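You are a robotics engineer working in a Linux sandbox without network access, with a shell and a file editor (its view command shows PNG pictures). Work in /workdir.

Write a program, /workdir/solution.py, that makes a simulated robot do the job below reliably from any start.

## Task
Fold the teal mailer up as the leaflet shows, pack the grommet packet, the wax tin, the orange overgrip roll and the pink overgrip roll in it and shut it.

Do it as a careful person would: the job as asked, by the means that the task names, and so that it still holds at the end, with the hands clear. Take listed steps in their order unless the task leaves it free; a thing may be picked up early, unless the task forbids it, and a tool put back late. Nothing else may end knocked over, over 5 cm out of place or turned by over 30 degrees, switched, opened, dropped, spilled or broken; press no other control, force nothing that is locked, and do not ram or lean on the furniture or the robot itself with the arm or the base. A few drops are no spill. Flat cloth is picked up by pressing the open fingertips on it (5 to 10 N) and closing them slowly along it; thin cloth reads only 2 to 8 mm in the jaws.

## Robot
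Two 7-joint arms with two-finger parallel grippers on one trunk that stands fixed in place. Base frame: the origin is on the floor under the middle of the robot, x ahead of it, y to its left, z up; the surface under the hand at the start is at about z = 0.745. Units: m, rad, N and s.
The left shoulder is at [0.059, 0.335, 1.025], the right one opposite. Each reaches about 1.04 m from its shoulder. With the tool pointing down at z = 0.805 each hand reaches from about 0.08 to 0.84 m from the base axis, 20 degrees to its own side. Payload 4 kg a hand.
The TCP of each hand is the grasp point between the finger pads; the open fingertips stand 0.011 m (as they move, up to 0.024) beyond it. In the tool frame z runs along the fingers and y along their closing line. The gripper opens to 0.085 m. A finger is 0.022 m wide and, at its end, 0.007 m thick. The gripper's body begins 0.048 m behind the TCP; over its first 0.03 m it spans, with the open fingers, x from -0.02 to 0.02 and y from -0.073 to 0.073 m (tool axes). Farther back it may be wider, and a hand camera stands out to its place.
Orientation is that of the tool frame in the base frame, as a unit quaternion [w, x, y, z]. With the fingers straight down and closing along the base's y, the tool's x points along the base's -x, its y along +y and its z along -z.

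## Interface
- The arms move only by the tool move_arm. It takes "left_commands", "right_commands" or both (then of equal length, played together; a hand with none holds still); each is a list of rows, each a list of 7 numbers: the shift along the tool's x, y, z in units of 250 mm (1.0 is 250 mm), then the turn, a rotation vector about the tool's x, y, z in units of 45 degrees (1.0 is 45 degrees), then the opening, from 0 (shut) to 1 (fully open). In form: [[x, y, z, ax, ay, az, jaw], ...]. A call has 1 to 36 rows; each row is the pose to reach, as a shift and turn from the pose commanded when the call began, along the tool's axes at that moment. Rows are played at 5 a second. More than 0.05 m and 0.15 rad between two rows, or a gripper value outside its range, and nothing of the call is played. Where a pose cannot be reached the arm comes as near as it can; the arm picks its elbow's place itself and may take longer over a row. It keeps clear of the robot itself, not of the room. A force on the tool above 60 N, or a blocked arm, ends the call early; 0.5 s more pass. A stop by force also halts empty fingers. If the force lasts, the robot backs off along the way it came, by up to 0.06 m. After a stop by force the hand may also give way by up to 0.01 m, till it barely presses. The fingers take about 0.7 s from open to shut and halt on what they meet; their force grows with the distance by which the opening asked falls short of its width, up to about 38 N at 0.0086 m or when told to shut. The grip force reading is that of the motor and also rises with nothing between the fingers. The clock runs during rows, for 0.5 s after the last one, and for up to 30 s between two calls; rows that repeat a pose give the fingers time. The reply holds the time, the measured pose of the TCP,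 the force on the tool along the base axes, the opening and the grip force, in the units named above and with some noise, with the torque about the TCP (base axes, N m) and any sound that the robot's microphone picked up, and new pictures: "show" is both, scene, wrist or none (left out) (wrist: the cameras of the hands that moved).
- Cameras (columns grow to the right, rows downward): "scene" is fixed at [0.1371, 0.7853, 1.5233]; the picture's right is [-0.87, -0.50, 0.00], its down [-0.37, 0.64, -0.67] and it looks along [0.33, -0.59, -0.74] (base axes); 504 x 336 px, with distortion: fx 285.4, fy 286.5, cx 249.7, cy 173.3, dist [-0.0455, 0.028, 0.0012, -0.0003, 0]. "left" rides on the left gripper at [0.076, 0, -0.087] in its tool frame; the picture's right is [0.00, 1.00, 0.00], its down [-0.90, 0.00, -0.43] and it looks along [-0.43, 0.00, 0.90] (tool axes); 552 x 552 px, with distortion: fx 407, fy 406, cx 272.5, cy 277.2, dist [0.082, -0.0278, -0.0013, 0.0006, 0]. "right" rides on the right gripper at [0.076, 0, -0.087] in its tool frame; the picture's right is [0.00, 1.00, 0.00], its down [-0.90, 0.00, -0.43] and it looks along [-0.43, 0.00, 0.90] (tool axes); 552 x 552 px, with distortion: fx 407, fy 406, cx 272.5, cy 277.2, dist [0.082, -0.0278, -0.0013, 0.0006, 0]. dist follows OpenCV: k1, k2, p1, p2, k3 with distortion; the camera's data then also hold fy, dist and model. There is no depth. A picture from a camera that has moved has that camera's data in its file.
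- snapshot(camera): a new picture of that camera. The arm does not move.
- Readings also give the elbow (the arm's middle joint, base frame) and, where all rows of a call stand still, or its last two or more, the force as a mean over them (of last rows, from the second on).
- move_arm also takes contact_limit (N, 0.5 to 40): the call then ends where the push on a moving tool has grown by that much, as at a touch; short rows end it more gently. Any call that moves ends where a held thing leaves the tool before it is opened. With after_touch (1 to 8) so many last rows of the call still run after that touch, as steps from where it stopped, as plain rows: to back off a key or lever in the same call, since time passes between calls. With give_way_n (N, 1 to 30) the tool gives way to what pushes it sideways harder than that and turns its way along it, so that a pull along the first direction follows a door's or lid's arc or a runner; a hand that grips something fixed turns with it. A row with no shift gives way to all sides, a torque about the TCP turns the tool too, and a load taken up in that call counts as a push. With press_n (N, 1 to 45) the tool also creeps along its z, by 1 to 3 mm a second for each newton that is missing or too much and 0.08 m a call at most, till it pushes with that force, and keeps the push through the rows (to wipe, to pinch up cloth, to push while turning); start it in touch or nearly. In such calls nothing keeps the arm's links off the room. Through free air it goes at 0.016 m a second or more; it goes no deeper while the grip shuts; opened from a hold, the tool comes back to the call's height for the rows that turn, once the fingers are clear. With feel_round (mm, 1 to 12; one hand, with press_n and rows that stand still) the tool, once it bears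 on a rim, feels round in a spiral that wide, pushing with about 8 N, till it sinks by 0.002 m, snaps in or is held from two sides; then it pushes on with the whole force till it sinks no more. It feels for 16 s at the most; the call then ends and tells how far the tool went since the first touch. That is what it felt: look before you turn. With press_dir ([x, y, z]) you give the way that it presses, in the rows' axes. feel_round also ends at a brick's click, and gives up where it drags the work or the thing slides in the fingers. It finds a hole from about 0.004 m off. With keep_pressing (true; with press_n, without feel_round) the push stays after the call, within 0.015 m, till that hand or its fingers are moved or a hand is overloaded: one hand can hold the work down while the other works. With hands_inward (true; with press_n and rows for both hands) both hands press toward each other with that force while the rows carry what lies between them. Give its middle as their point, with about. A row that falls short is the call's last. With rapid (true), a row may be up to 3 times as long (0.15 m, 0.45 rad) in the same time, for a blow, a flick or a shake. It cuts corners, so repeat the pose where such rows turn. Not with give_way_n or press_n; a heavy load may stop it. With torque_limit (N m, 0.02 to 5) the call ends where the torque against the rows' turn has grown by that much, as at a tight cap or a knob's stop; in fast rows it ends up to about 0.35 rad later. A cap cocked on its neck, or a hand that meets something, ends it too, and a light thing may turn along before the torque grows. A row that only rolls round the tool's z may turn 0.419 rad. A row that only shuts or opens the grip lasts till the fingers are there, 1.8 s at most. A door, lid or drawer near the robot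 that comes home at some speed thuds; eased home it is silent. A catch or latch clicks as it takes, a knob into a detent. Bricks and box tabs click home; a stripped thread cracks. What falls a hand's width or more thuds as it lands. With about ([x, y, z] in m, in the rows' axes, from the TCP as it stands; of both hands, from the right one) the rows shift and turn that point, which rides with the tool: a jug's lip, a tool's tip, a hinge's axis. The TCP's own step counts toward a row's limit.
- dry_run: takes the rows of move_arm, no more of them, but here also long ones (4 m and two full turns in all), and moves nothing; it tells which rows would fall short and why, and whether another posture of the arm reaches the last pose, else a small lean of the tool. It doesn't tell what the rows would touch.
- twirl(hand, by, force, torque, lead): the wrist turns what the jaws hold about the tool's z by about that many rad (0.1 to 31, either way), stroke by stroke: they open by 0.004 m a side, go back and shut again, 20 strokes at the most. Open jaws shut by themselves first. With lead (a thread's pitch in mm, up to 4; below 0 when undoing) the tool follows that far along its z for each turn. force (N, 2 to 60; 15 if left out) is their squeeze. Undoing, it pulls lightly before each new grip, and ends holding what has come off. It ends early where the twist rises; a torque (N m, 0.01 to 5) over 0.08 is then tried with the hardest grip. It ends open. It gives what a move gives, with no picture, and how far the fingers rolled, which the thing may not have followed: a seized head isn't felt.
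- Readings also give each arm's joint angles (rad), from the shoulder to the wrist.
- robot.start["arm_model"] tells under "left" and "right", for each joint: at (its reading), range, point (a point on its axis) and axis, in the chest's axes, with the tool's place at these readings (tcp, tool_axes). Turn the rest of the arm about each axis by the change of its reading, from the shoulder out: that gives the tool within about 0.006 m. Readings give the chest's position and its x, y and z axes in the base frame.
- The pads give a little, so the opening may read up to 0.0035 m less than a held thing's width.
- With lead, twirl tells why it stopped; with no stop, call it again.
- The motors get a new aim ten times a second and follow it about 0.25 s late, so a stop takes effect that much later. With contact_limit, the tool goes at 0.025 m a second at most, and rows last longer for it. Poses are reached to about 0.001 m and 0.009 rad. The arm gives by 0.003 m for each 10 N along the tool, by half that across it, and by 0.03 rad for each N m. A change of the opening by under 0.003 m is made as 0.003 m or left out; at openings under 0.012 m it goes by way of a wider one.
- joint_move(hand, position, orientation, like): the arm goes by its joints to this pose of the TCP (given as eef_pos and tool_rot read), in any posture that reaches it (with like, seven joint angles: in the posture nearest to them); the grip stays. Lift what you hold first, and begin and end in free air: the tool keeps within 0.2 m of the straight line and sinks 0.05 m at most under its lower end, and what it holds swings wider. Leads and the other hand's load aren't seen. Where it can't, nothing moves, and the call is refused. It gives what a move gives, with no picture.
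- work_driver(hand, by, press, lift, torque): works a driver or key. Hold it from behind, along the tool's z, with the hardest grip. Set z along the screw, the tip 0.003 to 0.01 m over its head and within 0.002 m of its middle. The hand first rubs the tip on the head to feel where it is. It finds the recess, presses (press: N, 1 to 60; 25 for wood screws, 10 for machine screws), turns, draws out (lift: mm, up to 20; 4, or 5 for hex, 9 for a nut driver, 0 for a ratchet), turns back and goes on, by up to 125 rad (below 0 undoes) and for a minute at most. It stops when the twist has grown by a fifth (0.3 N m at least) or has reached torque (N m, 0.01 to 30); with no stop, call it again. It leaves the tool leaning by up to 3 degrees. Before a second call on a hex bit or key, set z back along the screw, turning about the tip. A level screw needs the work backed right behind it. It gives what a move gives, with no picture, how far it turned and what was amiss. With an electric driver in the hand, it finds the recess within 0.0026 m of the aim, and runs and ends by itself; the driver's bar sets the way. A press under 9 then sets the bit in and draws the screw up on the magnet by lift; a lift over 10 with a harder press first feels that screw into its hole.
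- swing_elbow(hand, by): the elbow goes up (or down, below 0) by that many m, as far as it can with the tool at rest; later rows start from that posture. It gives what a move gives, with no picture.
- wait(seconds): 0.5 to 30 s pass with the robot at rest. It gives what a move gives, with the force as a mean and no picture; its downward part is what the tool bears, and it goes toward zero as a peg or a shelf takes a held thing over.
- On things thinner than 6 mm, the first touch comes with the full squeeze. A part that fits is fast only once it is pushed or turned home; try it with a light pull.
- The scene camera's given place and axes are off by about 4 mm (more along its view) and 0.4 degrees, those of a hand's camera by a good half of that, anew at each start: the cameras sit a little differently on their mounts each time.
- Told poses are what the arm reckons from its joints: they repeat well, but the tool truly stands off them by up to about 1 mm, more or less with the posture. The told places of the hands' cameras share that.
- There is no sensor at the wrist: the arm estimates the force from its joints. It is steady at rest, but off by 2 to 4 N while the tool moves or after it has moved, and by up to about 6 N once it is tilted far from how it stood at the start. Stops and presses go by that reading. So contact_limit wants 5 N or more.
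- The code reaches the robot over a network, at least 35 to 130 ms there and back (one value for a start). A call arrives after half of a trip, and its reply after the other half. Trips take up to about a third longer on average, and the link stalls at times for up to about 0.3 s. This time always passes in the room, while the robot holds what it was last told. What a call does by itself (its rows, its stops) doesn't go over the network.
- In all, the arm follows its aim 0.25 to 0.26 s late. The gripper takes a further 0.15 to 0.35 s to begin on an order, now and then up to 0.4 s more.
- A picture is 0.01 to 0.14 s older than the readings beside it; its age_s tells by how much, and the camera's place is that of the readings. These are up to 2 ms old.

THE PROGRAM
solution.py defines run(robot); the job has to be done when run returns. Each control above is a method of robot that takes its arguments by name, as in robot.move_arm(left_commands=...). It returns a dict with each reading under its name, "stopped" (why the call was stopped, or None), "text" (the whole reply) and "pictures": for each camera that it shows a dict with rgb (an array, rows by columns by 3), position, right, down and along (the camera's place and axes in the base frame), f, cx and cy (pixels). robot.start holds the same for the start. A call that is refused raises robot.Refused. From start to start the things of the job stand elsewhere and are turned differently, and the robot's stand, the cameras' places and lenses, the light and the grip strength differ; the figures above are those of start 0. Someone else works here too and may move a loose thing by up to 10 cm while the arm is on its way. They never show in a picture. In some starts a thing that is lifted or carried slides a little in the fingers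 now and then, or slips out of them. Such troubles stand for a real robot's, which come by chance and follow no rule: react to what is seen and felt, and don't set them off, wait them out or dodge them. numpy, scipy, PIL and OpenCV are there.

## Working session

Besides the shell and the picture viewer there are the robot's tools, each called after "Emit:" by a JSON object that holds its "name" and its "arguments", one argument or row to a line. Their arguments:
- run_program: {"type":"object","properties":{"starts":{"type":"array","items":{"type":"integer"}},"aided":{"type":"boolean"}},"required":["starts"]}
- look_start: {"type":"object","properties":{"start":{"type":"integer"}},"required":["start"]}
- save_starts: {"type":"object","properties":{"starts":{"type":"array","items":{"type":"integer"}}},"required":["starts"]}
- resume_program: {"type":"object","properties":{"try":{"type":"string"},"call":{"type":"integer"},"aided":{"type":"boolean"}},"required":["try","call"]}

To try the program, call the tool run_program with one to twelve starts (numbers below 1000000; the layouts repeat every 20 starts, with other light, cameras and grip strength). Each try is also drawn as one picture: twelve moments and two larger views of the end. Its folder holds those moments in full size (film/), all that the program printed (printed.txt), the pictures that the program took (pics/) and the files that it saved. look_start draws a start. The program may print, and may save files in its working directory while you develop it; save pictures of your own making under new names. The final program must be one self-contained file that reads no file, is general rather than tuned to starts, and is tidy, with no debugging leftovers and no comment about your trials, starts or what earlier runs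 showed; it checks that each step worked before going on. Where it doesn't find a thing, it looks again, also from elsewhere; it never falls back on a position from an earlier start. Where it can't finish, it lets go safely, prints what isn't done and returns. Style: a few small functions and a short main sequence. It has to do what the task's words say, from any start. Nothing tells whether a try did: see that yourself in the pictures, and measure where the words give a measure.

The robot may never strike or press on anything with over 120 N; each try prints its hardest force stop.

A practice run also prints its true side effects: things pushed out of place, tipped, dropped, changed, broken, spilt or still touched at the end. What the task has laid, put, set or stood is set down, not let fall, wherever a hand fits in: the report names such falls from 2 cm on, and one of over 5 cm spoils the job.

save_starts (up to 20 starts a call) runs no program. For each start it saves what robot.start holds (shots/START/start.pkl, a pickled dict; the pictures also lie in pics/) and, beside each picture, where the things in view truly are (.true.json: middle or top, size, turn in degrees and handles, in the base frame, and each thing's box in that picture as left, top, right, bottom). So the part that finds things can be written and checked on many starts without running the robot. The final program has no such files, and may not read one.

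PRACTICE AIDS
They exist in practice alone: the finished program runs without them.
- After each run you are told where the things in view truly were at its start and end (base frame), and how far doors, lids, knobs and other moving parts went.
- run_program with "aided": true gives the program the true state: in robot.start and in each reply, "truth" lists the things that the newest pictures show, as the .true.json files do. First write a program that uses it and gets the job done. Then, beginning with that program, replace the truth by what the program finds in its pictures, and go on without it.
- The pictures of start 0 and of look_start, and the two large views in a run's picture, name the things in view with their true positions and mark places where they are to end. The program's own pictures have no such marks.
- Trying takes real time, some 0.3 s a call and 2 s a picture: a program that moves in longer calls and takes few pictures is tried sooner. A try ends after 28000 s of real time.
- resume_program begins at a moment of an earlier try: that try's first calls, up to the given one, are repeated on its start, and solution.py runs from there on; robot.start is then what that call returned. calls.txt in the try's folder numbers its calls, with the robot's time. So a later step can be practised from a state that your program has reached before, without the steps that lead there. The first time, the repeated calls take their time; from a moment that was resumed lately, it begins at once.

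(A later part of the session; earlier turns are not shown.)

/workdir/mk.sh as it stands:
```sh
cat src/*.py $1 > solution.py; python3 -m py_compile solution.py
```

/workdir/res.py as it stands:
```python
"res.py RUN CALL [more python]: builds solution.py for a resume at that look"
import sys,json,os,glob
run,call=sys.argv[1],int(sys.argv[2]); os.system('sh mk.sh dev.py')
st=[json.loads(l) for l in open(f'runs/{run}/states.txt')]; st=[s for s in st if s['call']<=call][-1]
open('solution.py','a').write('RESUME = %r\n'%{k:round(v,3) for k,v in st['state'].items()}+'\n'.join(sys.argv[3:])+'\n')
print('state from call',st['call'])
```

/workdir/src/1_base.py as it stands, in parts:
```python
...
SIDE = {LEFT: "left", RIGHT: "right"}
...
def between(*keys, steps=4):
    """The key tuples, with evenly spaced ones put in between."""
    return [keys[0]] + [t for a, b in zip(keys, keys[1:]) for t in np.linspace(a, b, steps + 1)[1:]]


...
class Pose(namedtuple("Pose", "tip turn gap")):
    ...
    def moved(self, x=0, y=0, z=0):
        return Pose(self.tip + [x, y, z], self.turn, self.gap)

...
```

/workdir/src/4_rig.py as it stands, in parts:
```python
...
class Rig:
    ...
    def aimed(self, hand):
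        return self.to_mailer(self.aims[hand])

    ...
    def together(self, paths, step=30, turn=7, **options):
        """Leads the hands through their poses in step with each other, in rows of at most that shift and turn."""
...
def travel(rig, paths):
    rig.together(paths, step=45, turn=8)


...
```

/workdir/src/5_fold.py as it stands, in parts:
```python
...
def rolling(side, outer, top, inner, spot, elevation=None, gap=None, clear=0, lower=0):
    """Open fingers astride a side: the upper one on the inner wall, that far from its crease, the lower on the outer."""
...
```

```bash
cd /workdir && W=300 N=900 ./lg 063_start3 '.' | sed -E 's/ q\[[^]]*\]//g; s/tilt=[0-9]* //' | awk '/^#193 /,/^#233 /' | cut -c1-250 | head -36
```

```text
#193 raise_side:845 L[-223 1 64] d[1.2 0.6 0.2] g18 F[0 1 0] R[109 5 102] d[0.1 0.2 -0] g82 F[-1 -1 0]
#197 raise_side:847 L[-183 0 42] d[0.9 -0.2 -0.2] g18 F[1 0 1] R[109 5 66] d[-0.3 1.8 5.8] g84 F[0 0 7]
#198 raise_side:848 L[-140 0 67] d[0.2 0.3 0] g31 F[-1 1 -1] R[101 0 50] d[0 1.5 4] g28 F[-1 -1 4]
#199 raise_side:850 R[100 1 46] d[-0.8 4.8 16.3] g16 F[4 -3 20]
#200 raise_side:852 L[-110 0 65] d[0.1 -0.1 0.2] g46 F[-2 0 0] Rhold F[3 -2 20]
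#203 crease_top:867 L[-95 0 50] d[-0.4 0.1 4.1] g47 F[-2 -1 6] Rhold F[3 -1 20] TRUE x=453 y=311 yaw=-79 B=55 F=63 lbe=90 lfe=90 lW=5 lO=90 lT=36 lI=52 rbe=90 rfe=89 rO=42 rT=3 rI=17
#204 crease_top:868 R[101 0 52] d[0.2 0.1 0.6] g14 F[0 -2 1] TRUE x=453 y=311 yaw=-79 B=55 F=63 lbe=90 lfe=90 lW=5 lO=90 lT=42 lI=52 rbe=90 rfe=87 rO=41 rT=3 rI=17
#205 crease_top:869 L[-94 1 33] d[0.7 0.6 10] g50 F[0 0 21] Rhold F[0 -2 2] TRUE x=453 y=311 yaw=-79 B=55 F=63 lbe=90 lfe=90 lW=5 lO=90 lT=98 lI=30 rbe=90 rfe=87 rO=41 rT=3 rI=17
#206 crease_top:872 R[98 1 46] d[-2.8 5.1 16.8] g16 F[1 0 21] TRUE x=453 y=311 yaw=-79 B=55 F=63 lbe=90 lfe=90 lW=5 lO=90 lT=99 lI=30 rbe=92 rfe=90 rO=41 rT=3 rI=17
#207 crease_top:873 L[-94 0 39] d[0.8 0.2 0] g46 F[0 2 0] Rhold F[1 -1 21] TRUE x=453 y=311 yaw=-79 B=55 F=63 lbe=90 lfe=90 lW=5 lO=90 lT=97 lI=28 rbe=92 rfe=90 rO=41 rT=3 rI=17
#208 roll_side:921 L[-90 0 34] d[-0.6 0.2 0.4] g29 F[-3 0 -1] Rhold F[1 0 21]
#209 squeeze_side:883 L[-88 0 15] d[-0.2 0.4 1.7] g34 F[-2 0 2] Rhold F[0 0 21]
#210 squeeze_side:886 L[-100 0 14] d[-0.4 0.3 1] g9 F[-3 1 1] Rhold F[0 -1 20]
#211 seat_tabs:895 R[98 0 46] d[-2.9 3.9 16.1] g16 F[0 -1 20]
#212 seat_tabs:897 L[-102 0 16] d[1.4 0.3 2.8] g13 F[-4 -1 5] Rhold F[1 0 20]
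#213 seat_tabs:898 L[-103 0 13] d[1.1 -0 0.2] g18 F[1 1 -2] Rhold F[0 0 20]
#214 seat_tabs:901 L[-100 0 13] d[0.1 -0.3 -0] g9 F[0 0 -1] Rhold F[0 0 20]
#215 seat_tabs:897 L[-101 0 16] d[1.7 0.2 2.5] g13 F[-4 -2 6] Rhold F[1 0 19]
#216 seat_tabs:898 L[-104 0 13] d[0.5 0.2 -0.4] g19 F[3 1 -2] Rhold F[1 -1 20]
#217 seat_tabs:901 L[-100 0 13] d[-0.1 0.1 -0.4] g9 F[2 0 -1] Rhold F[1 -1 20]
#218 seat_tabs:897 L[-101 1 16] d[1.7 0.5 2.7] g12 F[-1 -2 5] Rhold F[2 0 20]
#219 seat_tabs:898 L[-104 0 13] d[-0.1 0.4 0] g18 F[1 1 -3] Rhold F[1 -1 19]
#220 seat_tabs:901 L[-101 0 13] d[-0.4 0.2 -0.1] g9 F[1 2 -1] Rhold F[1 -1 19]
#221 press_ridge:907 L[-101 1 86] d[-0.7 0.7 0.3] g0 F[1 2 -2] Rhold F[1 1 17]
#222 hold:593 L[-100 0 68] d[-0.1 -0.1 0.3] g0 F[1 2 0] Rhold F[-3 1 16]
#223 hold:597 L[-100 0 66] d[-0.2 -0.1 9.1] g0 F[0 -2 19] Rhold F[-4 2 15]
#224 hold:597 L[-100 0 66] d[-0.1 -0 12.3] g0 F[-1 -3 26] Rhold F[-4 2 15]
#225 release:608 L[-101 0 76] d[-0.4 -0.2 -0.4] g0 F[0 1 -2] Rhold F[-2 1 16]
#226 release:609 L[-100 -1 166] d[0.2 -0.7 0.2] g0 F[-1 1 -1] Rhold F[-3 1 16]
#227 release:608 R[101 0 60] d[-0 0.3 -1.1] g14 F[0 -1 -1]
#228 release:609 R[108 0 150] d[1 0.1 -0.7] g14 F[1 -1 -1]
#229 look:571 L[-113 -53 304] d[-0.4 -0.2 -0.1] g0 F[-1 2 -1] R[122 -55 299] d[0.7 0.7 0] g0 F[0 0 0]
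==look #233 t=416 cpu=6.8 TRUE x=452 y=318 yaw=-79 B=55 F=63 L=-1 lbe=90 lfe=79 lW=-4 lO=90 lT=49 lI=59 rbe=92 rfe=80 rO=41 rT=3 rI=17 | ERR x+1.1 y-1.1 yaw-0.4 B+10.9 F+6.9 lfe+10.6 lO-39.0 lT-28.0 lI+28.6 rbe-6.6 rfe+5.7 rO-3.9
 joints [-1.609, 1.026, -2.115, 1.836, 0.648, 1.429, 1.923] [0.031, 0.6861, 1.247] [0.222, 0.71, -1.204, 1.323, 0.66, 1.044, 1.93] [0.325, -0.28, 1.3481]
#234 raise_side:845 L[-224 0 65] d[-0.3 0.4 0.2] g19 F[2 1 -2] R[112 2 98] d[-1.1 -0.2 0.7] g65 F[-1 1 -1]
#238 raise_side:847 L[-184 0 44] d[-0.3 -0.2 0.6] g19 F[-1 1 -1] R[113 2 63] d[-0.9 1.4 6.3] g66 F[1 0 7]
```

```bash
cd /workdir && W=300 N=900 ./lg 063_start7 '.' | sed -E 's/ q\[[^]]*\]//g; s/ (tilt|B|F|lW|rT|rI)=[-0-9]*//g' | awk '/^#194 /,/^#212 /' | cut -c1-220 | head -36;  for s in 063_start1 063_start2 063_start6 063_start9; do W=300 N=900 ./lg $s 'crease_top:8(68|72) R' | sed -E 's/ q\[[^]]*\]//g; s/ (tilt|B|F|lW|rT|rI|lbe|lfe|yaw)=[-0-9]*//g' | cut -c1-200; done
```

```text
#194 raise_side:845 L[-223 0 65] d[0.5 -0.3 0] g20 F[1 -1 0] R[109 4 102] d[0.3 -0.4 -0.1] g84 F[1 2 0]
#198 raise_side:847 L[-183 0 43] d[0.2 -0.4 0] g20 F[-1 -3 1] R[108 4 67] d[-0.9 1.4 6.1] g85 F[0 2 6]
#199 raise_side:848 L[-140 0 67] d[-0.1 -0.2 -0.3] g30 F[-2 -3 2] R[101 -1 50] d[-0.3 0.9 4.4] g29 F[3 2 7]
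#200 raise_side:850 R[99 0 45] d[-1.8 3.7 15.7] g17 F[3 -2 19]
#201 raise_side:852 L[-111 -1 65] d[-0.7 -0.6 0.9] g47 F[-2 -1 1] Rhold F[0 0 19]
#204 crease_top:867 L[-94 0 49] d[1 -0.1 2.9] g46 F[-1 -3 6] Rhold F[0 0 18] TRUE x=451 y=310 yaw=-80 lbe=78 lfe=90 lO=90 lT=56 lI=33 rbe=87 rfe=89 rO=34
#205 crease_top:868 R[101 0 51] d[0.1 -0.2 -0.6] g16 F[3 1 1] TRUE x=451 y=310 yaw=-80 lbe=78 lfe=90 lO=90 lT=59 lI=33 rbe=77 rfe=79 rO=34
#206 crease_top:869 L[-93 0 35] d[1.8 0 11.6] g51 F[2 -2 24] Rhold F[3 3 0] TRUE x=450 y=310 yaw=-80 lbe=78 lfe=90 lO=90 lT=80 lI=44 rbe=76 rfe=79 rO=32
#207 crease_top:872 R[101 -2 32] d[0.4 1.7 2.8] g17 F[1 3 5] TRUE x=450 y=310 yaw=-80 lbe=78 lfe=90 lO=90 lT=91 lI=36 rbe=74 rfe=76 rO=19
#208 crease_top:873 L[-95 0 40] d[0.7 -0.4 1.3] g47 F[0 0 2] Rhold F[-1 1 0] TRUE x=448 y=311 yaw=-82 lbe=78 lfe=89 lO=88 lT=79 lI=34 rbe=72 rfe=73 rO=20
#209 roll_side:921 L[-89 0 35] d[0.7 0.3 1.7] g30 F[1 0 4] Rhold F[-1 0 0]
#210 squeeze_side:883 L[-88 0 14] d[-0.3 0.1 1.2] g34 F[0 -1 3] Rhold F[1 -1 -1]
#211 squeeze_side:886 L[-100 0 13] d[-0.1 0.2 -0.4] g9 F[1 1 0] Rhold F[1 1 0]
#212 seat_tabs:895 R[101 -4 30] d[0.2 0.3 0.2] g15 F[1 1 -1]
--- 063_start1
#204 crease_top:868 R[101 0 53] d[0.1 0.1 1.1] g11 F[0 1 3] TRUE x=451 y=310 lO=90 lT=45 lI=51 rbe=87 rfe=85 rO=34
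#206 crease_top:872 R[98 -1 44] d[-2.7 2.3 14.5] g14 F[0 -1 18] TRUE x=451 y=310 lO=90 lT=98 lI=32 rbe=89 rfe=87 rO=34
--- 063_start11
#204 crease_top:868 R[101 1 54] d[0.5 0.9 2.8] g14 F[2 0 4] TRUE x=452 y=312 lO=90 lT=57 lI=33 rbe=87 rfe=87 rO=39
#206 crease_top:872 R[98 -1 45] d[-2.9 3 15.9] g14 F[1 -2 18] TRUE x=452 y=312 lO=90 lT=99 lI=24 rbe=90 rfe=90 rO=39
--- 063_start2
#228 crease_top:868 R[101 0 52] d[0.1 0.1 0.5] g11 F[1 -3 1] TRUE x=454 y=313 lO=90 lT=48 lI=45 rbe=88 rfe=86 rO=40
#230 crease_top:872 R[99 1 45] d[-2.2 4.6 15.8] g14 F[0 -1 20] TRUE x=454 y=313 lO=90 lT=99 lI=27 rbe=90 rfe=88 rO=40
--- 063_start6
#204 crease_top:868 R[101 0 53] d[-0 -0 1.4] g13 F[2 1 1] TRUE x=453 y=311 lO=90 lT=39 lI=54 rbe=87 rfe=86 rO=37
#206 crease_top:872 R[98 0 45] d[-2.5 3.8 15.5] g15 F[4 2 17] TRUE x=453 y=311 lO=90 lT=98 lI=32 rbe=89 rfe=88 rO=37
--- 063_start9
#205 crease_top:868 R[101 1 53] d[-0.2 0.7 1.1] g13 F[-1 -3 0] TRUE x=452 y=309 lO=90 lT=34 lI=59 rbe=89 rfe=87 rO=39
#207 crease_top:872 R[98 -2 46] d[-2.5 2.2 16.1] g16 F[0 -1 19] TRUE x=452 y=309 lO=88 lT=92 lI=34 rbe=92 rfe=89 rO=39
```

```bash
cd /workdir
cat > /tmp/x.py <<'E'
SHOW={'raise_side','crease_top','seat_tabs','squeeze_side','roll_side'}; HOW='both'; STOP=lambda rig: CALLS[0]>20
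def raise_side(rig, side):
    def raising(*keys):
        return [rolling(side, *key[:3], 14, *key[3:]) for key in between(*keys)[1:]]
    start, middle, end = (43, 3, 16, 28, 20), (68, 4, 20, 29, 31), (89, 8, 24, 32, 46)
    first = rolling(side, min(rig.state[SIDE[side] + " outer"], 43), 3, 16, 14, 28, 20, clear=12)
    approach = [first.moved(side * 65, 0, 70), first.moved(side * 40, 0, 22)]
    rests = rig.state["back"], rig.state["front"]
    pressing = partial(pressing_ears, -side, *rests, 80 - 5 * min(rig.attempts[side], 3))
    travel(rig, {side: approach, -side: [pressing(0, -70), pressing(0, -30)]})
    rig.together({side: [first] * 2, -side: [pressing(0, -3), pressing(0, 11)]}, step=10)
    rig.together({side: raising(start, start, middle), -side: [pressing(angle, 11) for angle in np.linspace(min(rests), 84, 9)[1:]]}, step=5, turn=3)
    rig.holds[-side] = pressing(84, 0)
    for a, l in ((84, 14), (84, 11)):
        rig.together({-side: [pressing(a, l)], side: [rig.aimed(side)]}, step=3)
    rig.together({side: raising(middle, end), -side: [pressing(84, 11)] * 4}, step=5, turn=3)
def crease_top(rig, side, firm):
    def creasing(*keys):
        p = [rolling(side, *key[:3], 14, 32, 46, lower=key[3]) for key in between(*keys)[1:]]
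        rig.together({side: p, -side: [firm] * len(p)}, step=4, turn=3)
    creasing((89, 8, 24, 0), (91, 20, 35, 1), (91, 50, 42, 4))
    creasing((91, 50, 42, 4), (91, 80, 42, 8), (91, 100, 22, 14))
    creasing((91, 100, 22, 14), (90, 90, 24, 2))
E
python3 res.py 063_start5 214 "$(cat /tmp/x.py)"
```

```text
state from call 214
```

Emit:
{"name": "resume_program", "arguments": {
  "try": "063_start5",
  "call": 214,
  "aided": true
}}

```text
start 5: the program ran to its end; ended at 434 s after 36 calls; force stops 1, the hardest at 60 N; side effects: none; picture: runs/064_start5/film.png
truly, at the start (base frame, m): teal mailer middle [0.362, 0.158, 0.746], turned -78.0 degrees; grommet packet middle [0.454, -0.179, 0.765], turned -18.0 degrees; teal mailer inside top [0.366, 0.159, 0.748], turned -78.0 degrees; wax tin middle [0.531, -0.21, 0.764], turned -22.0 degrees; orange overgrip roll middle [0.416, -0.271, 0.767], turned -22.0 degrees; pink overgrip roll middle [0.494, -0.303, 0.767], turned -2.0 degrees; teal mailer right lid wing middle [0.578, 0.086, 0.746], turned to 0.0 degrees (shut 90.0, open 0.0); teal mailer right back ear middle [0.483, 0.051, 0.746], turned to 0.0 degrees (shut 90.0, open 0.0); teal mailer lid middle [0.552, 0.199, 0.746], turned to 0.0 degrees (shut 90.0, open 0.0); teal mailer back wall middle [0.458, 0.179, 0.746], turned to -0.0 degrees (shut 90.0, open 0.0); teal mailer tuck flap middle [0.643, 0.218, 0.746], turned to -0.0 degrees (shut 90.0, open 0.0); teal mailer right outer wall middle [0.39, 0.026, 0.746], turned to 0.0 degrees (shut 90.0, open 0.0); teal mailer right wall top middle [0.397, -0.008, 0.746], turned to 0.0 degrees (shut 90.0, open 0.0); teal mailer left lid wing middle [0.529, 0.312, 0.746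], turned to 0.0 degrees (shut 90.0, open 0.0); teal mailer right inner wall middle [0.404, -0.041, 0.746], turned to 0.0 degrees (shut 90.0, open 0.0); order board middle [0.474, -0.239, 0.749], turned -22.0 degrees
truly, at the end (base frame, m): teal mailer middle [0.457, 0.311, 0.746], turned -79.0 degrees; teal mailer inside top [0.461, 0.312, 0.748], turned -79.0 degrees; pink overgrip roll middle [0.494, -0.303, 0.767], turned -2.0 degrees; teal mailer tuck flap middle [0.523, 0.324, 0.967], turned to 0.1 degrees (shut 90.0, open 0.0); teal mailer right lid wing middle [0.544, 0.211, 0.876], turned to -0.2 degrees (shut 90.0, open 0.0); teal mailer left lid wing middle [0.499, 0.437, 0.876], turned to 0.0 degrees (shut 90.0, open 0.0); teal mailer right inner wall middle [0.49, 0.141, 0.817], turned to 17.2 degrees (shut 90.0, open 0.0); teal mailer lid middle [0.522, 0.324, 0.874], turned to -1.5 degrees (shut 90.0, open 0.0); teal mailer left wall top middle [0.437, 0.409, 0.809], turned to 92.4 degrees (shut 90.0, open 0.0); teal mailer right wall top middle [0.487, 0.159, 0.788], turned to 3.4 degrees (shut 90.0, open 0.0); teal mailer right front ear middle [0.441, 0.205, 0.776], turned to 87.2 degrees (shut 90.0, open 0.0); teal mailer left outer wall middle [0.436, 0.413, 0.778], turned to 89.6 degrees (shut 90.0, open 0.0); teal mailer left inner wall middle [0.438, 0.406, 0.778], turned to 86.9 degrees (shut 90.0, open 0.0); teal mailer right outer wall middle [0.481, 0.185, 0.766], turned to 38.5 degrees (shut 90.0, open 0.0); teal mailer right back ear middle [0.512, 0.219, 0.776], turned to 87.2 degrees (shut 90.0, open 0.0); teal mailer front wall middle [0.392, 0.298, 0.778], turned to 90.9 degrees (shut 90.0, open 0.0)
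truly, parts that move: teal mailer right lid wing turns from 90 (shut) to 0 (open) degrees: 0 at the start, -0.2 to 0.3 on the way, -0.2 at the end; teal mailer right back ear turns from 90 (shut) to 0 (open) degrees: 0 at the start, -1.2 to 155.6 on the way, 87.2 at the end; teal mailer lid turns from 90 (shut) to 0 (open) degrees: 0 at the start, -1.5 to 7 on the way, -1.5 at the end; teal mailer back wall turns from 90 (shut) to 0 (open) degrees: -0 at the start, -0.1 to 93.3 on the way, 54.6 at the end; teal mailer tuck flap turns from 90 (shut) to 0 (open) degrees: -0 at the start, -0 to 0.2 on the way, 0.1 at the end; teal mailer right outer wall turns from 90 (shut) to 0 (open) degrees: 0 at the start, 0 to 90 on the way, 38.5 at the end; teal mailer right wall top turns from 90 (shut) to 0 (open) degrees: 0 at the start, 0 to 16.8 on the way, 3.4 at the end; teal mailer left lid wing turns from 90 (shut) to 0 (open) degrees: 0 at the start, 0 to 78.5 on the way, 0 at the end
```

```bash
cd /workdir && W=400 N=900 ./lg 064 '.' | sed -E 's/ q\[[^]]*\]//g; s/ (tilt|lW|rT|rI|L|yaw)=[-0-9]*//g' | cut -c1-230 | tail -36; ls runs/064_start5/pics/*.png | tr '\n' ' ' | sed 's/runs.064_start5.pics.//g'; cat runs/064_start5/printed.txt
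```

```text
--- 064_start5
variant {}
#4 look:571 L[-111 -53 304] d[1.2 -0.2 0.2] g0 F[0 2 1] R[122 -56 299] d[0 0.3 -0.3] g0 F[-1 -2 0]
==look #8 t=381 cpu=0.9 TRUE x=455 y=312 lbe=82 lfe=79 lO=43 lI=20 rbe=81 rfe=78 rO=42 | ERR x+2.2 y-0.5 yaw+0.4 lT+2.5
 joints [-1.742, 0.815, -1.92, 1.826, 0.424, 1.274, 2.217] [-0.0049, 0.6248, 1.3181] [0.204, 0.749, -1.276, 1.319, 0.735, 1.07, 1.881] [0.338, -0.2819, 1.3372]
#9 raise_side:1307 L[-224 0 65] d[0 -0.1 0.2] g21 F[2 2 3] R[109 5 102] d[0.4 -0 0] g83 F[-1 -1 -1] TRUE x=455 y=312 lbe=82 lfe=79 lO=43 lI=20 rbe=81 rfe=78 rO=42
#10 raise_side:1308 L[-184 -1 43] d[-0.4 -0.5 0.3] g21 F[-1 2 2] R[109 4 66] d[-0 1.6 5.2] g84 F[-1 -1 5] TRUE x=455 y=312 lbe=82 lfe=79 lO=43 lI=20 rbe=80 rfe=77 rO=42
#11 raise_side:1309 L[-141 0 67] d[-0.3 -0 0.1] g30 F[-2 4 2] R[100 -1 50] d[-0.5 1.1 4.5] g28 F[1 -2 6] TRUE x=455 y=312 lbe=88 lfe=88 lO=69 lT=1 lI=20 rbe=90 rfe=86 rO=42
#12 raise_side:1312 L[-141 0 67] d[-0.5 -0.3 -0.1] g30 F[-2 4 1] R[100 -2 49] d[-1.3 0.7 5.9] g29 F[2 0 6] TRUE x=455 y=312 lbe=89 lfe=88 lO=69 lT=1 lI=20 rbe=90 rfe=87 rO=40
#13 raise_side:1312 L[-141 0 67] d[-0.5 -0.3 -0.1] g30 F[-2 4 1] R[100 -1 49] d[-1.1 0.6 3.6] g29 F[2 1 4] TRUE x=455 y=312 lbe=89 lfe=88 lO=69 lT=1 lI=20 rbe=90 rfe=87 rO=40
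#14 raise_side:1313 L[-111 0 64] d[-1 -0.1 -0.2] g47 F[-1 4 1] R[100 -1 49] d[-1 0.7 3.7] g29 F[1 0 4] TRUE x=455 y=312 lbe=90 lfe=90 lO=90 lT=4 lI=24 rbe=90 rfe=87 rO=40
#15 creasing:1317 L[-94 0 50] d[0.9 -0.3 3.6] g48 F[0 4 11] R[100 -1 50] d[-1.3 0.9 4.4] g29 F[-2 0 4]
#16 creasing:1317 L[-94 0 35] d[1.1 -0.1 12] g50 F[2 3 28] R[100 -1 50] d[-1.2 0.8 4.5] g29 F[-2 0 4]
#17 creasing:1317 L[-95 0 40] d[0.5 -0.1 0.9] g47 F[1 4 7] R[100 -1 50] d[-1.2 0.9 4.5] g29 F[-1 -1 4]
#18 roll_side:921 L[-89 0 34] d[0.4 0.1 0.4] g28 F[2 2 1] Rhold F[0 -2 5] TRUE x=456 y=309 lbe=90 lfe=90 lO=89 lT=98 lI=50 rbe=92 rfe=87 rO=39
#19 squeeze_side:883 L[-88 0 13] d[0 0.3 0.1] g34 F[2 1 1] Rhold F[-1 -2 4] TRUE x=456 y=309 lbe=90 lfe=90 lO=89 lT=98 lI=58 rbe=92 rfe=87 rO=39
#20 squeeze_side:886 L[-100 0 13] d[-0.5 -0 0.4] g9 F[1 0 4] Rhold F[-2 -1 6] TRUE x=455 y=311 lbe=90 lfe=90 lO=90 lT=76 lI=104 rbe=90 rfe=87 rO=39
#21 seat_tabs:895 R[98 -2 51] d[-2.6 0.4 5.3] g28 F[-2 -1 6] TRUE x=455 y=311 lbe=90 lfe=90 lO=90 lT=76 lI=104 rbe=89 rfe=87 rO=39
#22 seat_tabs:897 L[-102 0 15] d[1.6 0 1.9] g13 F[0 0 6] Rhold F[-1 -1 5] heard: click, click TRUE x=455 y=311 lbe=90 lfe=90 lO=90 lT=80 lI=100 rbe=89 rfe=87 rO=39
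#23 seat_tabs:898 L[-104 0 13] d[-0 -0.1 -0.1] g18 F[0 0 1] Rhold F[-1 -2 6] TRUE x=455 y=311 lbe=90 lfe=90 lO=90 lT=81 lI=99 rbe=89 rfe=87 rO=39
#24 press_ridge:907 L[-101 0 85] d[-0.3 -0.5 -0.5] g0 F[-1 1 1] Rhold F[-1 1 6]
#25 hold:593 L[-100 0 67] d[0.1 -0.3 -0.6] g0 F[0 2 2] Rhold F[-1 1 6]
#26 hold:597 L[-100 0 66] d[0.5 -0.2 8.8] g0 F[0 -3 21] Rhold F[-1 1 6]
#27 hold:597 L[-99 0 65] d[1 -0.2 11.4] g0 F[0 -4 28] Rhold F[-1 1 6]
#28 release:608 L[-101 0 76] d[-0.5 -0 -0.1] g0 F[-1 -1 -1] Rhold F[0 0 7]
#29 release:609 L[-101 0 166] d[-0.2 -0.4 0.5] g0 F[0 1 0] Rhold F[-1 1 6]
#30 release:608 R[100 0 66] d[-0.5 0.5 -0.2] g27 F[0 -1 -1]
#31 release:609 R[108 0 156] d[0.6 0.5 0.2] g27 F[-1 -2 0]
#32 look:571 L[-112 -53 304] d[0 0.1 -0.3] g0 F[-1 3 1] R[122 -56 299] d[-0.1 0.2 -0] g0 F[-2 -1 0]
==look #36 t=434 cpu=0.9 TRUE x=457 y=311 lbe=90 lfe=90 lO=90 lT=92 lI=87 rbe=89 rfe=87 rO=39 | ERR x+2.1 y-0.1 yaw+0.1 lT-2.9 lI+3.1 rbe-3.1
 joints [-1.587, 1.037, -2.117, 1.826, 0.667, 1.447, 1.911] [0.039, 0.6891, 1.2441] [0.211, 0.74, -1.258, 1.321, 0.723, 1.061, 1.883] [0.3348, -0.281, 1.3401]
253_right.png 254_scene.png 255_left.png 256_right.png 260_left.png 261_right.png 262_left.png 262_right.png 262_scene.png 263_left.png 263_right.png 263_scene.png 264_left.png 264_right.png 264_scene.png 265_left.png 265_right.png 265_scene.png 266_left.png 266_right.png 266_scene.png 267_left.png 267_right.png 267_scene.png 271_left.png 271_scene.png 272_left.png 272_scene.png 273_left.png 273_scene.png 274_right.png 274_scene.png 275_left.png 275_scene.png 276_left.png 276_scene.png 288_left.png 289_right.png 
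```

```bash
cd /workdir && python3 -c "
from PIL import Image
import numpy as np
d='runs/064_start5/pics/'
ims=[Image.open(d+f).convert('RGB') for f in ('264_right.png','267_right.png','274_right.png')]
Image.fromarray(np.hstack([np.array(i) for i in ims])).save('v/a.png')"
```

```text
(no output)
```

View /workdir/v/a.png

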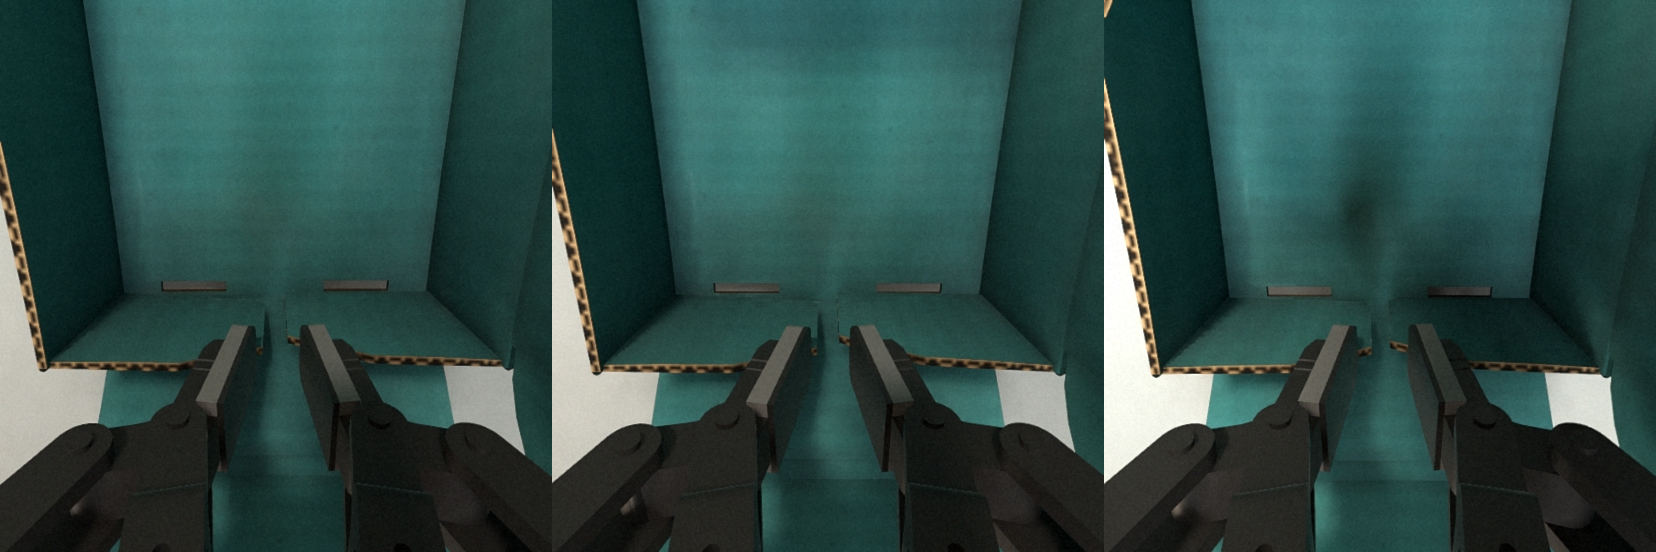

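```bash
cd /workdir && for s in 063_start11 063_start2 063_start6 063_start9; do W=200 N=900 ./lg $s '.' | grep -A4 hold_left_wall | grep -E 'hold:' | sed -E 's/ q\[[^]]*\]//g' | head -7; done; cat fake.py | head -70
```

```text
#408 hold:593 L[-108 40 70] d[-0.2 0.1 -0.1] g0 F[1 -2 0]
#409 hold:597 L[-108 40 64] d[-0.2 0.2 4.7] g0 F[-1 -4 8]
#410 hold:597 L[-108 40 64] d[0.2 0.3 15.5] g0 F[-3 -9 26]
#411 hold:597 L[-107 40 64] d[0.8 0.4 18.5] g0 F[-4 -10 32]
#428 hold:593 L[-108 40 71] d[-0 0.3 0.5] g0 F[-1 -2 -1]
#429 hold:597 L[-108 41 64] d[0.3 0.6 5.1] g0 F[0 -3 7]
#430 hold:597 L[-107 41 64] d[0.7 0.8 15.8] g0 F[-3 -9 27]
#430 hold:593 L[-108 40 70] d[0.3 -0.4 -0.4] g0 F[0 -2 2]
#431 hold:597 L[-108 40 64] d[0.3 -0.4 4.6] g0 F[-2 -3 10]
#432 hold:597 L[-107 40 63] d[0.9 -0.3 15.5] g0 F[-4 -8 30]
#449 hold:593 L[-108 40 70] d[0.3 -0 0] g0 F[0 0 1]
#450 hold:597 L[-108 40 64] d[0.4 0.2 5.2] g0 F[-1 -2 10]
#451 hold:597 L[-107 40 64] d[1.1 0.3 16] g0 F[-2 -6 30]
#469 hold:593 L[-107 39 70] d[0.6 -0.5 -0.4] g0 F[0 0 1]
#463 hold:593 L[-108 40 70] d[-0.2 0.4 0.1] g0 F[0 0 -1]
#464 hold:597 L[-108 40 64] d[0.3 0.3 5] g0 F[1 -2 8]
#465 hold:597 L[-108 40 64] d[0.4 0.4 15.8] g0 F[-2 -6 26]
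#482 hold:593 L[-108 40 70] d[-0.3 0.1 -0.5] g0 F[0 0 1]
#483 hold:597 L[-108 40 64] d[-0.3 0.4 4.6] g0 F[-2 -1 9]
#484 hold:597 L[-108 41 64] d[0.2 1 15.6] g0 F[-3 -5 26]
#485 hold:597 L[-108 41 64] d[0.5 1.1 18.4] g0 F[-3 -6 32]
#406 hold:593 L[-108 40 70] d[-0.2 -0 -0.2] g0 F[1 -2 1]
#407 hold:597 L[-108 40 64] d[-0 0.2 5.3] g0 F[-1 -2 9]
#408 hold:597 L[-108 40 64] d[0.3 0.3 16.1] g0 F[-3 -6 29]
#425 hold:593 L[-108 40 70] d[-0.3 0.1 0] g0 F[-1 -1 0]
#426 hold:597 L[-108 40 64] d[-0.1 0.2 4.6] g0 F[-2 -3 7]
#427 hold:597 L[-107 41 63] d[0.8 0.5 15.3] g0 F[-3 -7 27]
import sys,pickle,inspect,numpy as np
import solution as S
from solution import *
import col
from kin import ARM
np.set_printoptions(precision=2,suppress=True,linewidth=200)
STEPN={'survey','unwind','look','lift_wing','fold_back','drag','fold_front','fold_ears','stand_side','roll_side','squeeze_side','fold_lid','shut_lid','pick_up','put_in','find','pack','back_off'}
class Fake:
    Refused=KeyError
    def __init__(s,i,collide):
        s.start=pickle.load(open(f'shots/{i}/start.pkl','rb')); s.r=dict(s.start,text='',stopped=None); s.collide=collide
        s.q={h:np.array(s.start[h+'_joint angles']) for h in ARM}; s.cmd={h:(np.array(s.start[h+'_eef_pos']),Rotation.from_quat(np.roll(s.start[h+'_tool_rot'],-1)),1.) for h in ARM}
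        s.rec={}; s.calls=0; s.rows=0
    def name(s):
        st=inspect.stack(0); n=[f for f in st if f.function in STEPN][0]; side=n.frame.f_locals.get('side','')
        return n.function+str(getattr(n.frame.f_locals.get('thing'),'name',''))[:4]+(str(side) if n.function not in('fold_lid',) else '')+(str(n.frame.f_locals.get('place','')) if n.function=='drag' else ''),any(f.function=='travel' for f in st),n.lineno
    def note(s,k,key,v,line):
        d=s.rec.setdefault(k,{})
        if key not in d or v<d[key][0]: d[key]=(v,line)
    def move_arm(s,left_commands=None,right_commands=None,**k):
        C={h:c for h,c in(('left',left_commands),('right',right_commands)) if c}; nm,free,line=s.name(); base=dict(s.cmd); s.calls+=1
        for i in range(len(next(iter(C.values())))):
            s.rows+=1
            for h,c in C.items():
                p0,R0,_=base[h]; r=np.array(c[i]); p=p0+R0.apply(r[:3]*.25); R=R0*Rotation.from_rotvec(r[3:6]*np.pi/4)
                assert np.linalg.norm(p-s.cmd[h][0])<0.05 and (s.cmd[h][1].inv()*R).magnitude()<0.15,(nm,line)
                s.cmd[h]=(p,R,r[6]); a=ARM[h]; s.q[h],e,an=a.ik(s.q[h],p,R.as_matrix())
                s.note(nm,h[0]+'err',-1000*(e+.3*an),line); m=np.minimum(s.q[h]-a.lim[:,0],a.lim[:,1]-s.q[h])
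                for j in(3,5,6): s.note(nm,h[0]+'j%d'%(j+1),m[j],line)
                P=a.fk(s.q[h])[2]; s.note(nm,'maxy',-P[:,1].max(),line)
            if s.collide and (i%2==0 or i==len(c)-1):
                H={}
                for h,hand in(('left',LEFT),('right',RIGHT)):
                    p,R,j=s.cmd[h]; q=s.rig.to_mailer(Pose(1000*p-TABLE*Z,R,85*j).backed(-finger_reach(85*j))); H[h]=col.hand(q.tip,q.turn,round(j*10)/10)
                if np.linalg.norm(s.cmd['left'][0]-s.cmd['right'][0])<.35: s.note(nm,'hands',col.between(H['left'],H['right'])[0],line)
                if free:
                    st=s.rig.state|(s.rig.expected if s.touched==nm else {}); kw=dict(B=st['back'],F=st['front'],L=st['lid'],K=st['tuck'])
                    for n in('left','right'): kw|={n[0]+a:st[n+' '+b] for a,b in dict(be='back ear',fe='front ear',W='wing',O='outer',T='top',I='inner').items()}
                    for h in C:
                        for g,a,b in col.gaps(H[h],col.panels(**kw),lim=8)[:1]: s.note(nm,'gap %s %s-%s'%(h[0],a,b),g,line)
        if not free: s.touched=nm if nm!=s.checked or True else None
        return s.reply()
    touched=None; checked=None
    def reply(s):
        for h in ARM:
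            p,R,j=s.cmd[h]; s.r[h+'_eef_pos']=p; s.r[h+'_tool_rot']=np.roll(R.as_quat(),1); s.r[h+'_grip_width']=max(j*.085,.002); s.r[h+'_joint angles']=s.q[h]
        s.r['heard']='click click'
        return dict(s.r)
    def joint_move(s,hand,position,orientation,like):
        R=Rotation.from_quat(np.roll(orientation,-1)); s.cmd[hand]=(np.array(position),R,s.cmd[hand][2]); s.q[hand],w=ARM[hand].follow(np.array(like),np.array(position),R.as_matrix())
        s.note(s.name()[0],hand[0]+'err',-1000*w,0); s.touched=None; return s.reply()
def main(i,collide):
    f=Fake(i,collide); x,y,yaw=col.LAY[i]
    init=Rig.__init__
    def new(self,robot): init0(self,robot); robot.rig=self
    Rig.__init__=new
    S.search=lambda st,*a:st|dict(x=1000*x,y=1000*y,yaw=yaw)
    S.run(f); return f
init0=Rig.__init__
S.fit=lambda st,*a:st; S.agreement=lambda *a:1; S.ends_upright=lambda *a: True; S.fit=lambda st,*a:st; S.agreement=lambda *a:1; S.check_place=lambda rig:None; Rig.picture=lambda *a:None
Rig.push_up=lambda s,h:1.5*max(0,(s.holds[h].tip[2] if h in s.holds else -99)-s.aimed(h).tip[2])
def measured(s,h):
    p=s.aimed(h); fr=inspect.currentframe().f_back
    if fr.f_code.co_name=='lift_flap':
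        L=fr.f_locals; return Pose(np.array(L['edge'])+11*L['outward'],p.turn)
    return p.opened(max(p.gap,2))
Rig.measured=measured
Rig.give=lambda s,h:9; S.follow_mailer=lambda rig:0; S.holds_thing=lambda rig,thing:True
import json
def fake_sight(rig,thing,pose,near=None):
```

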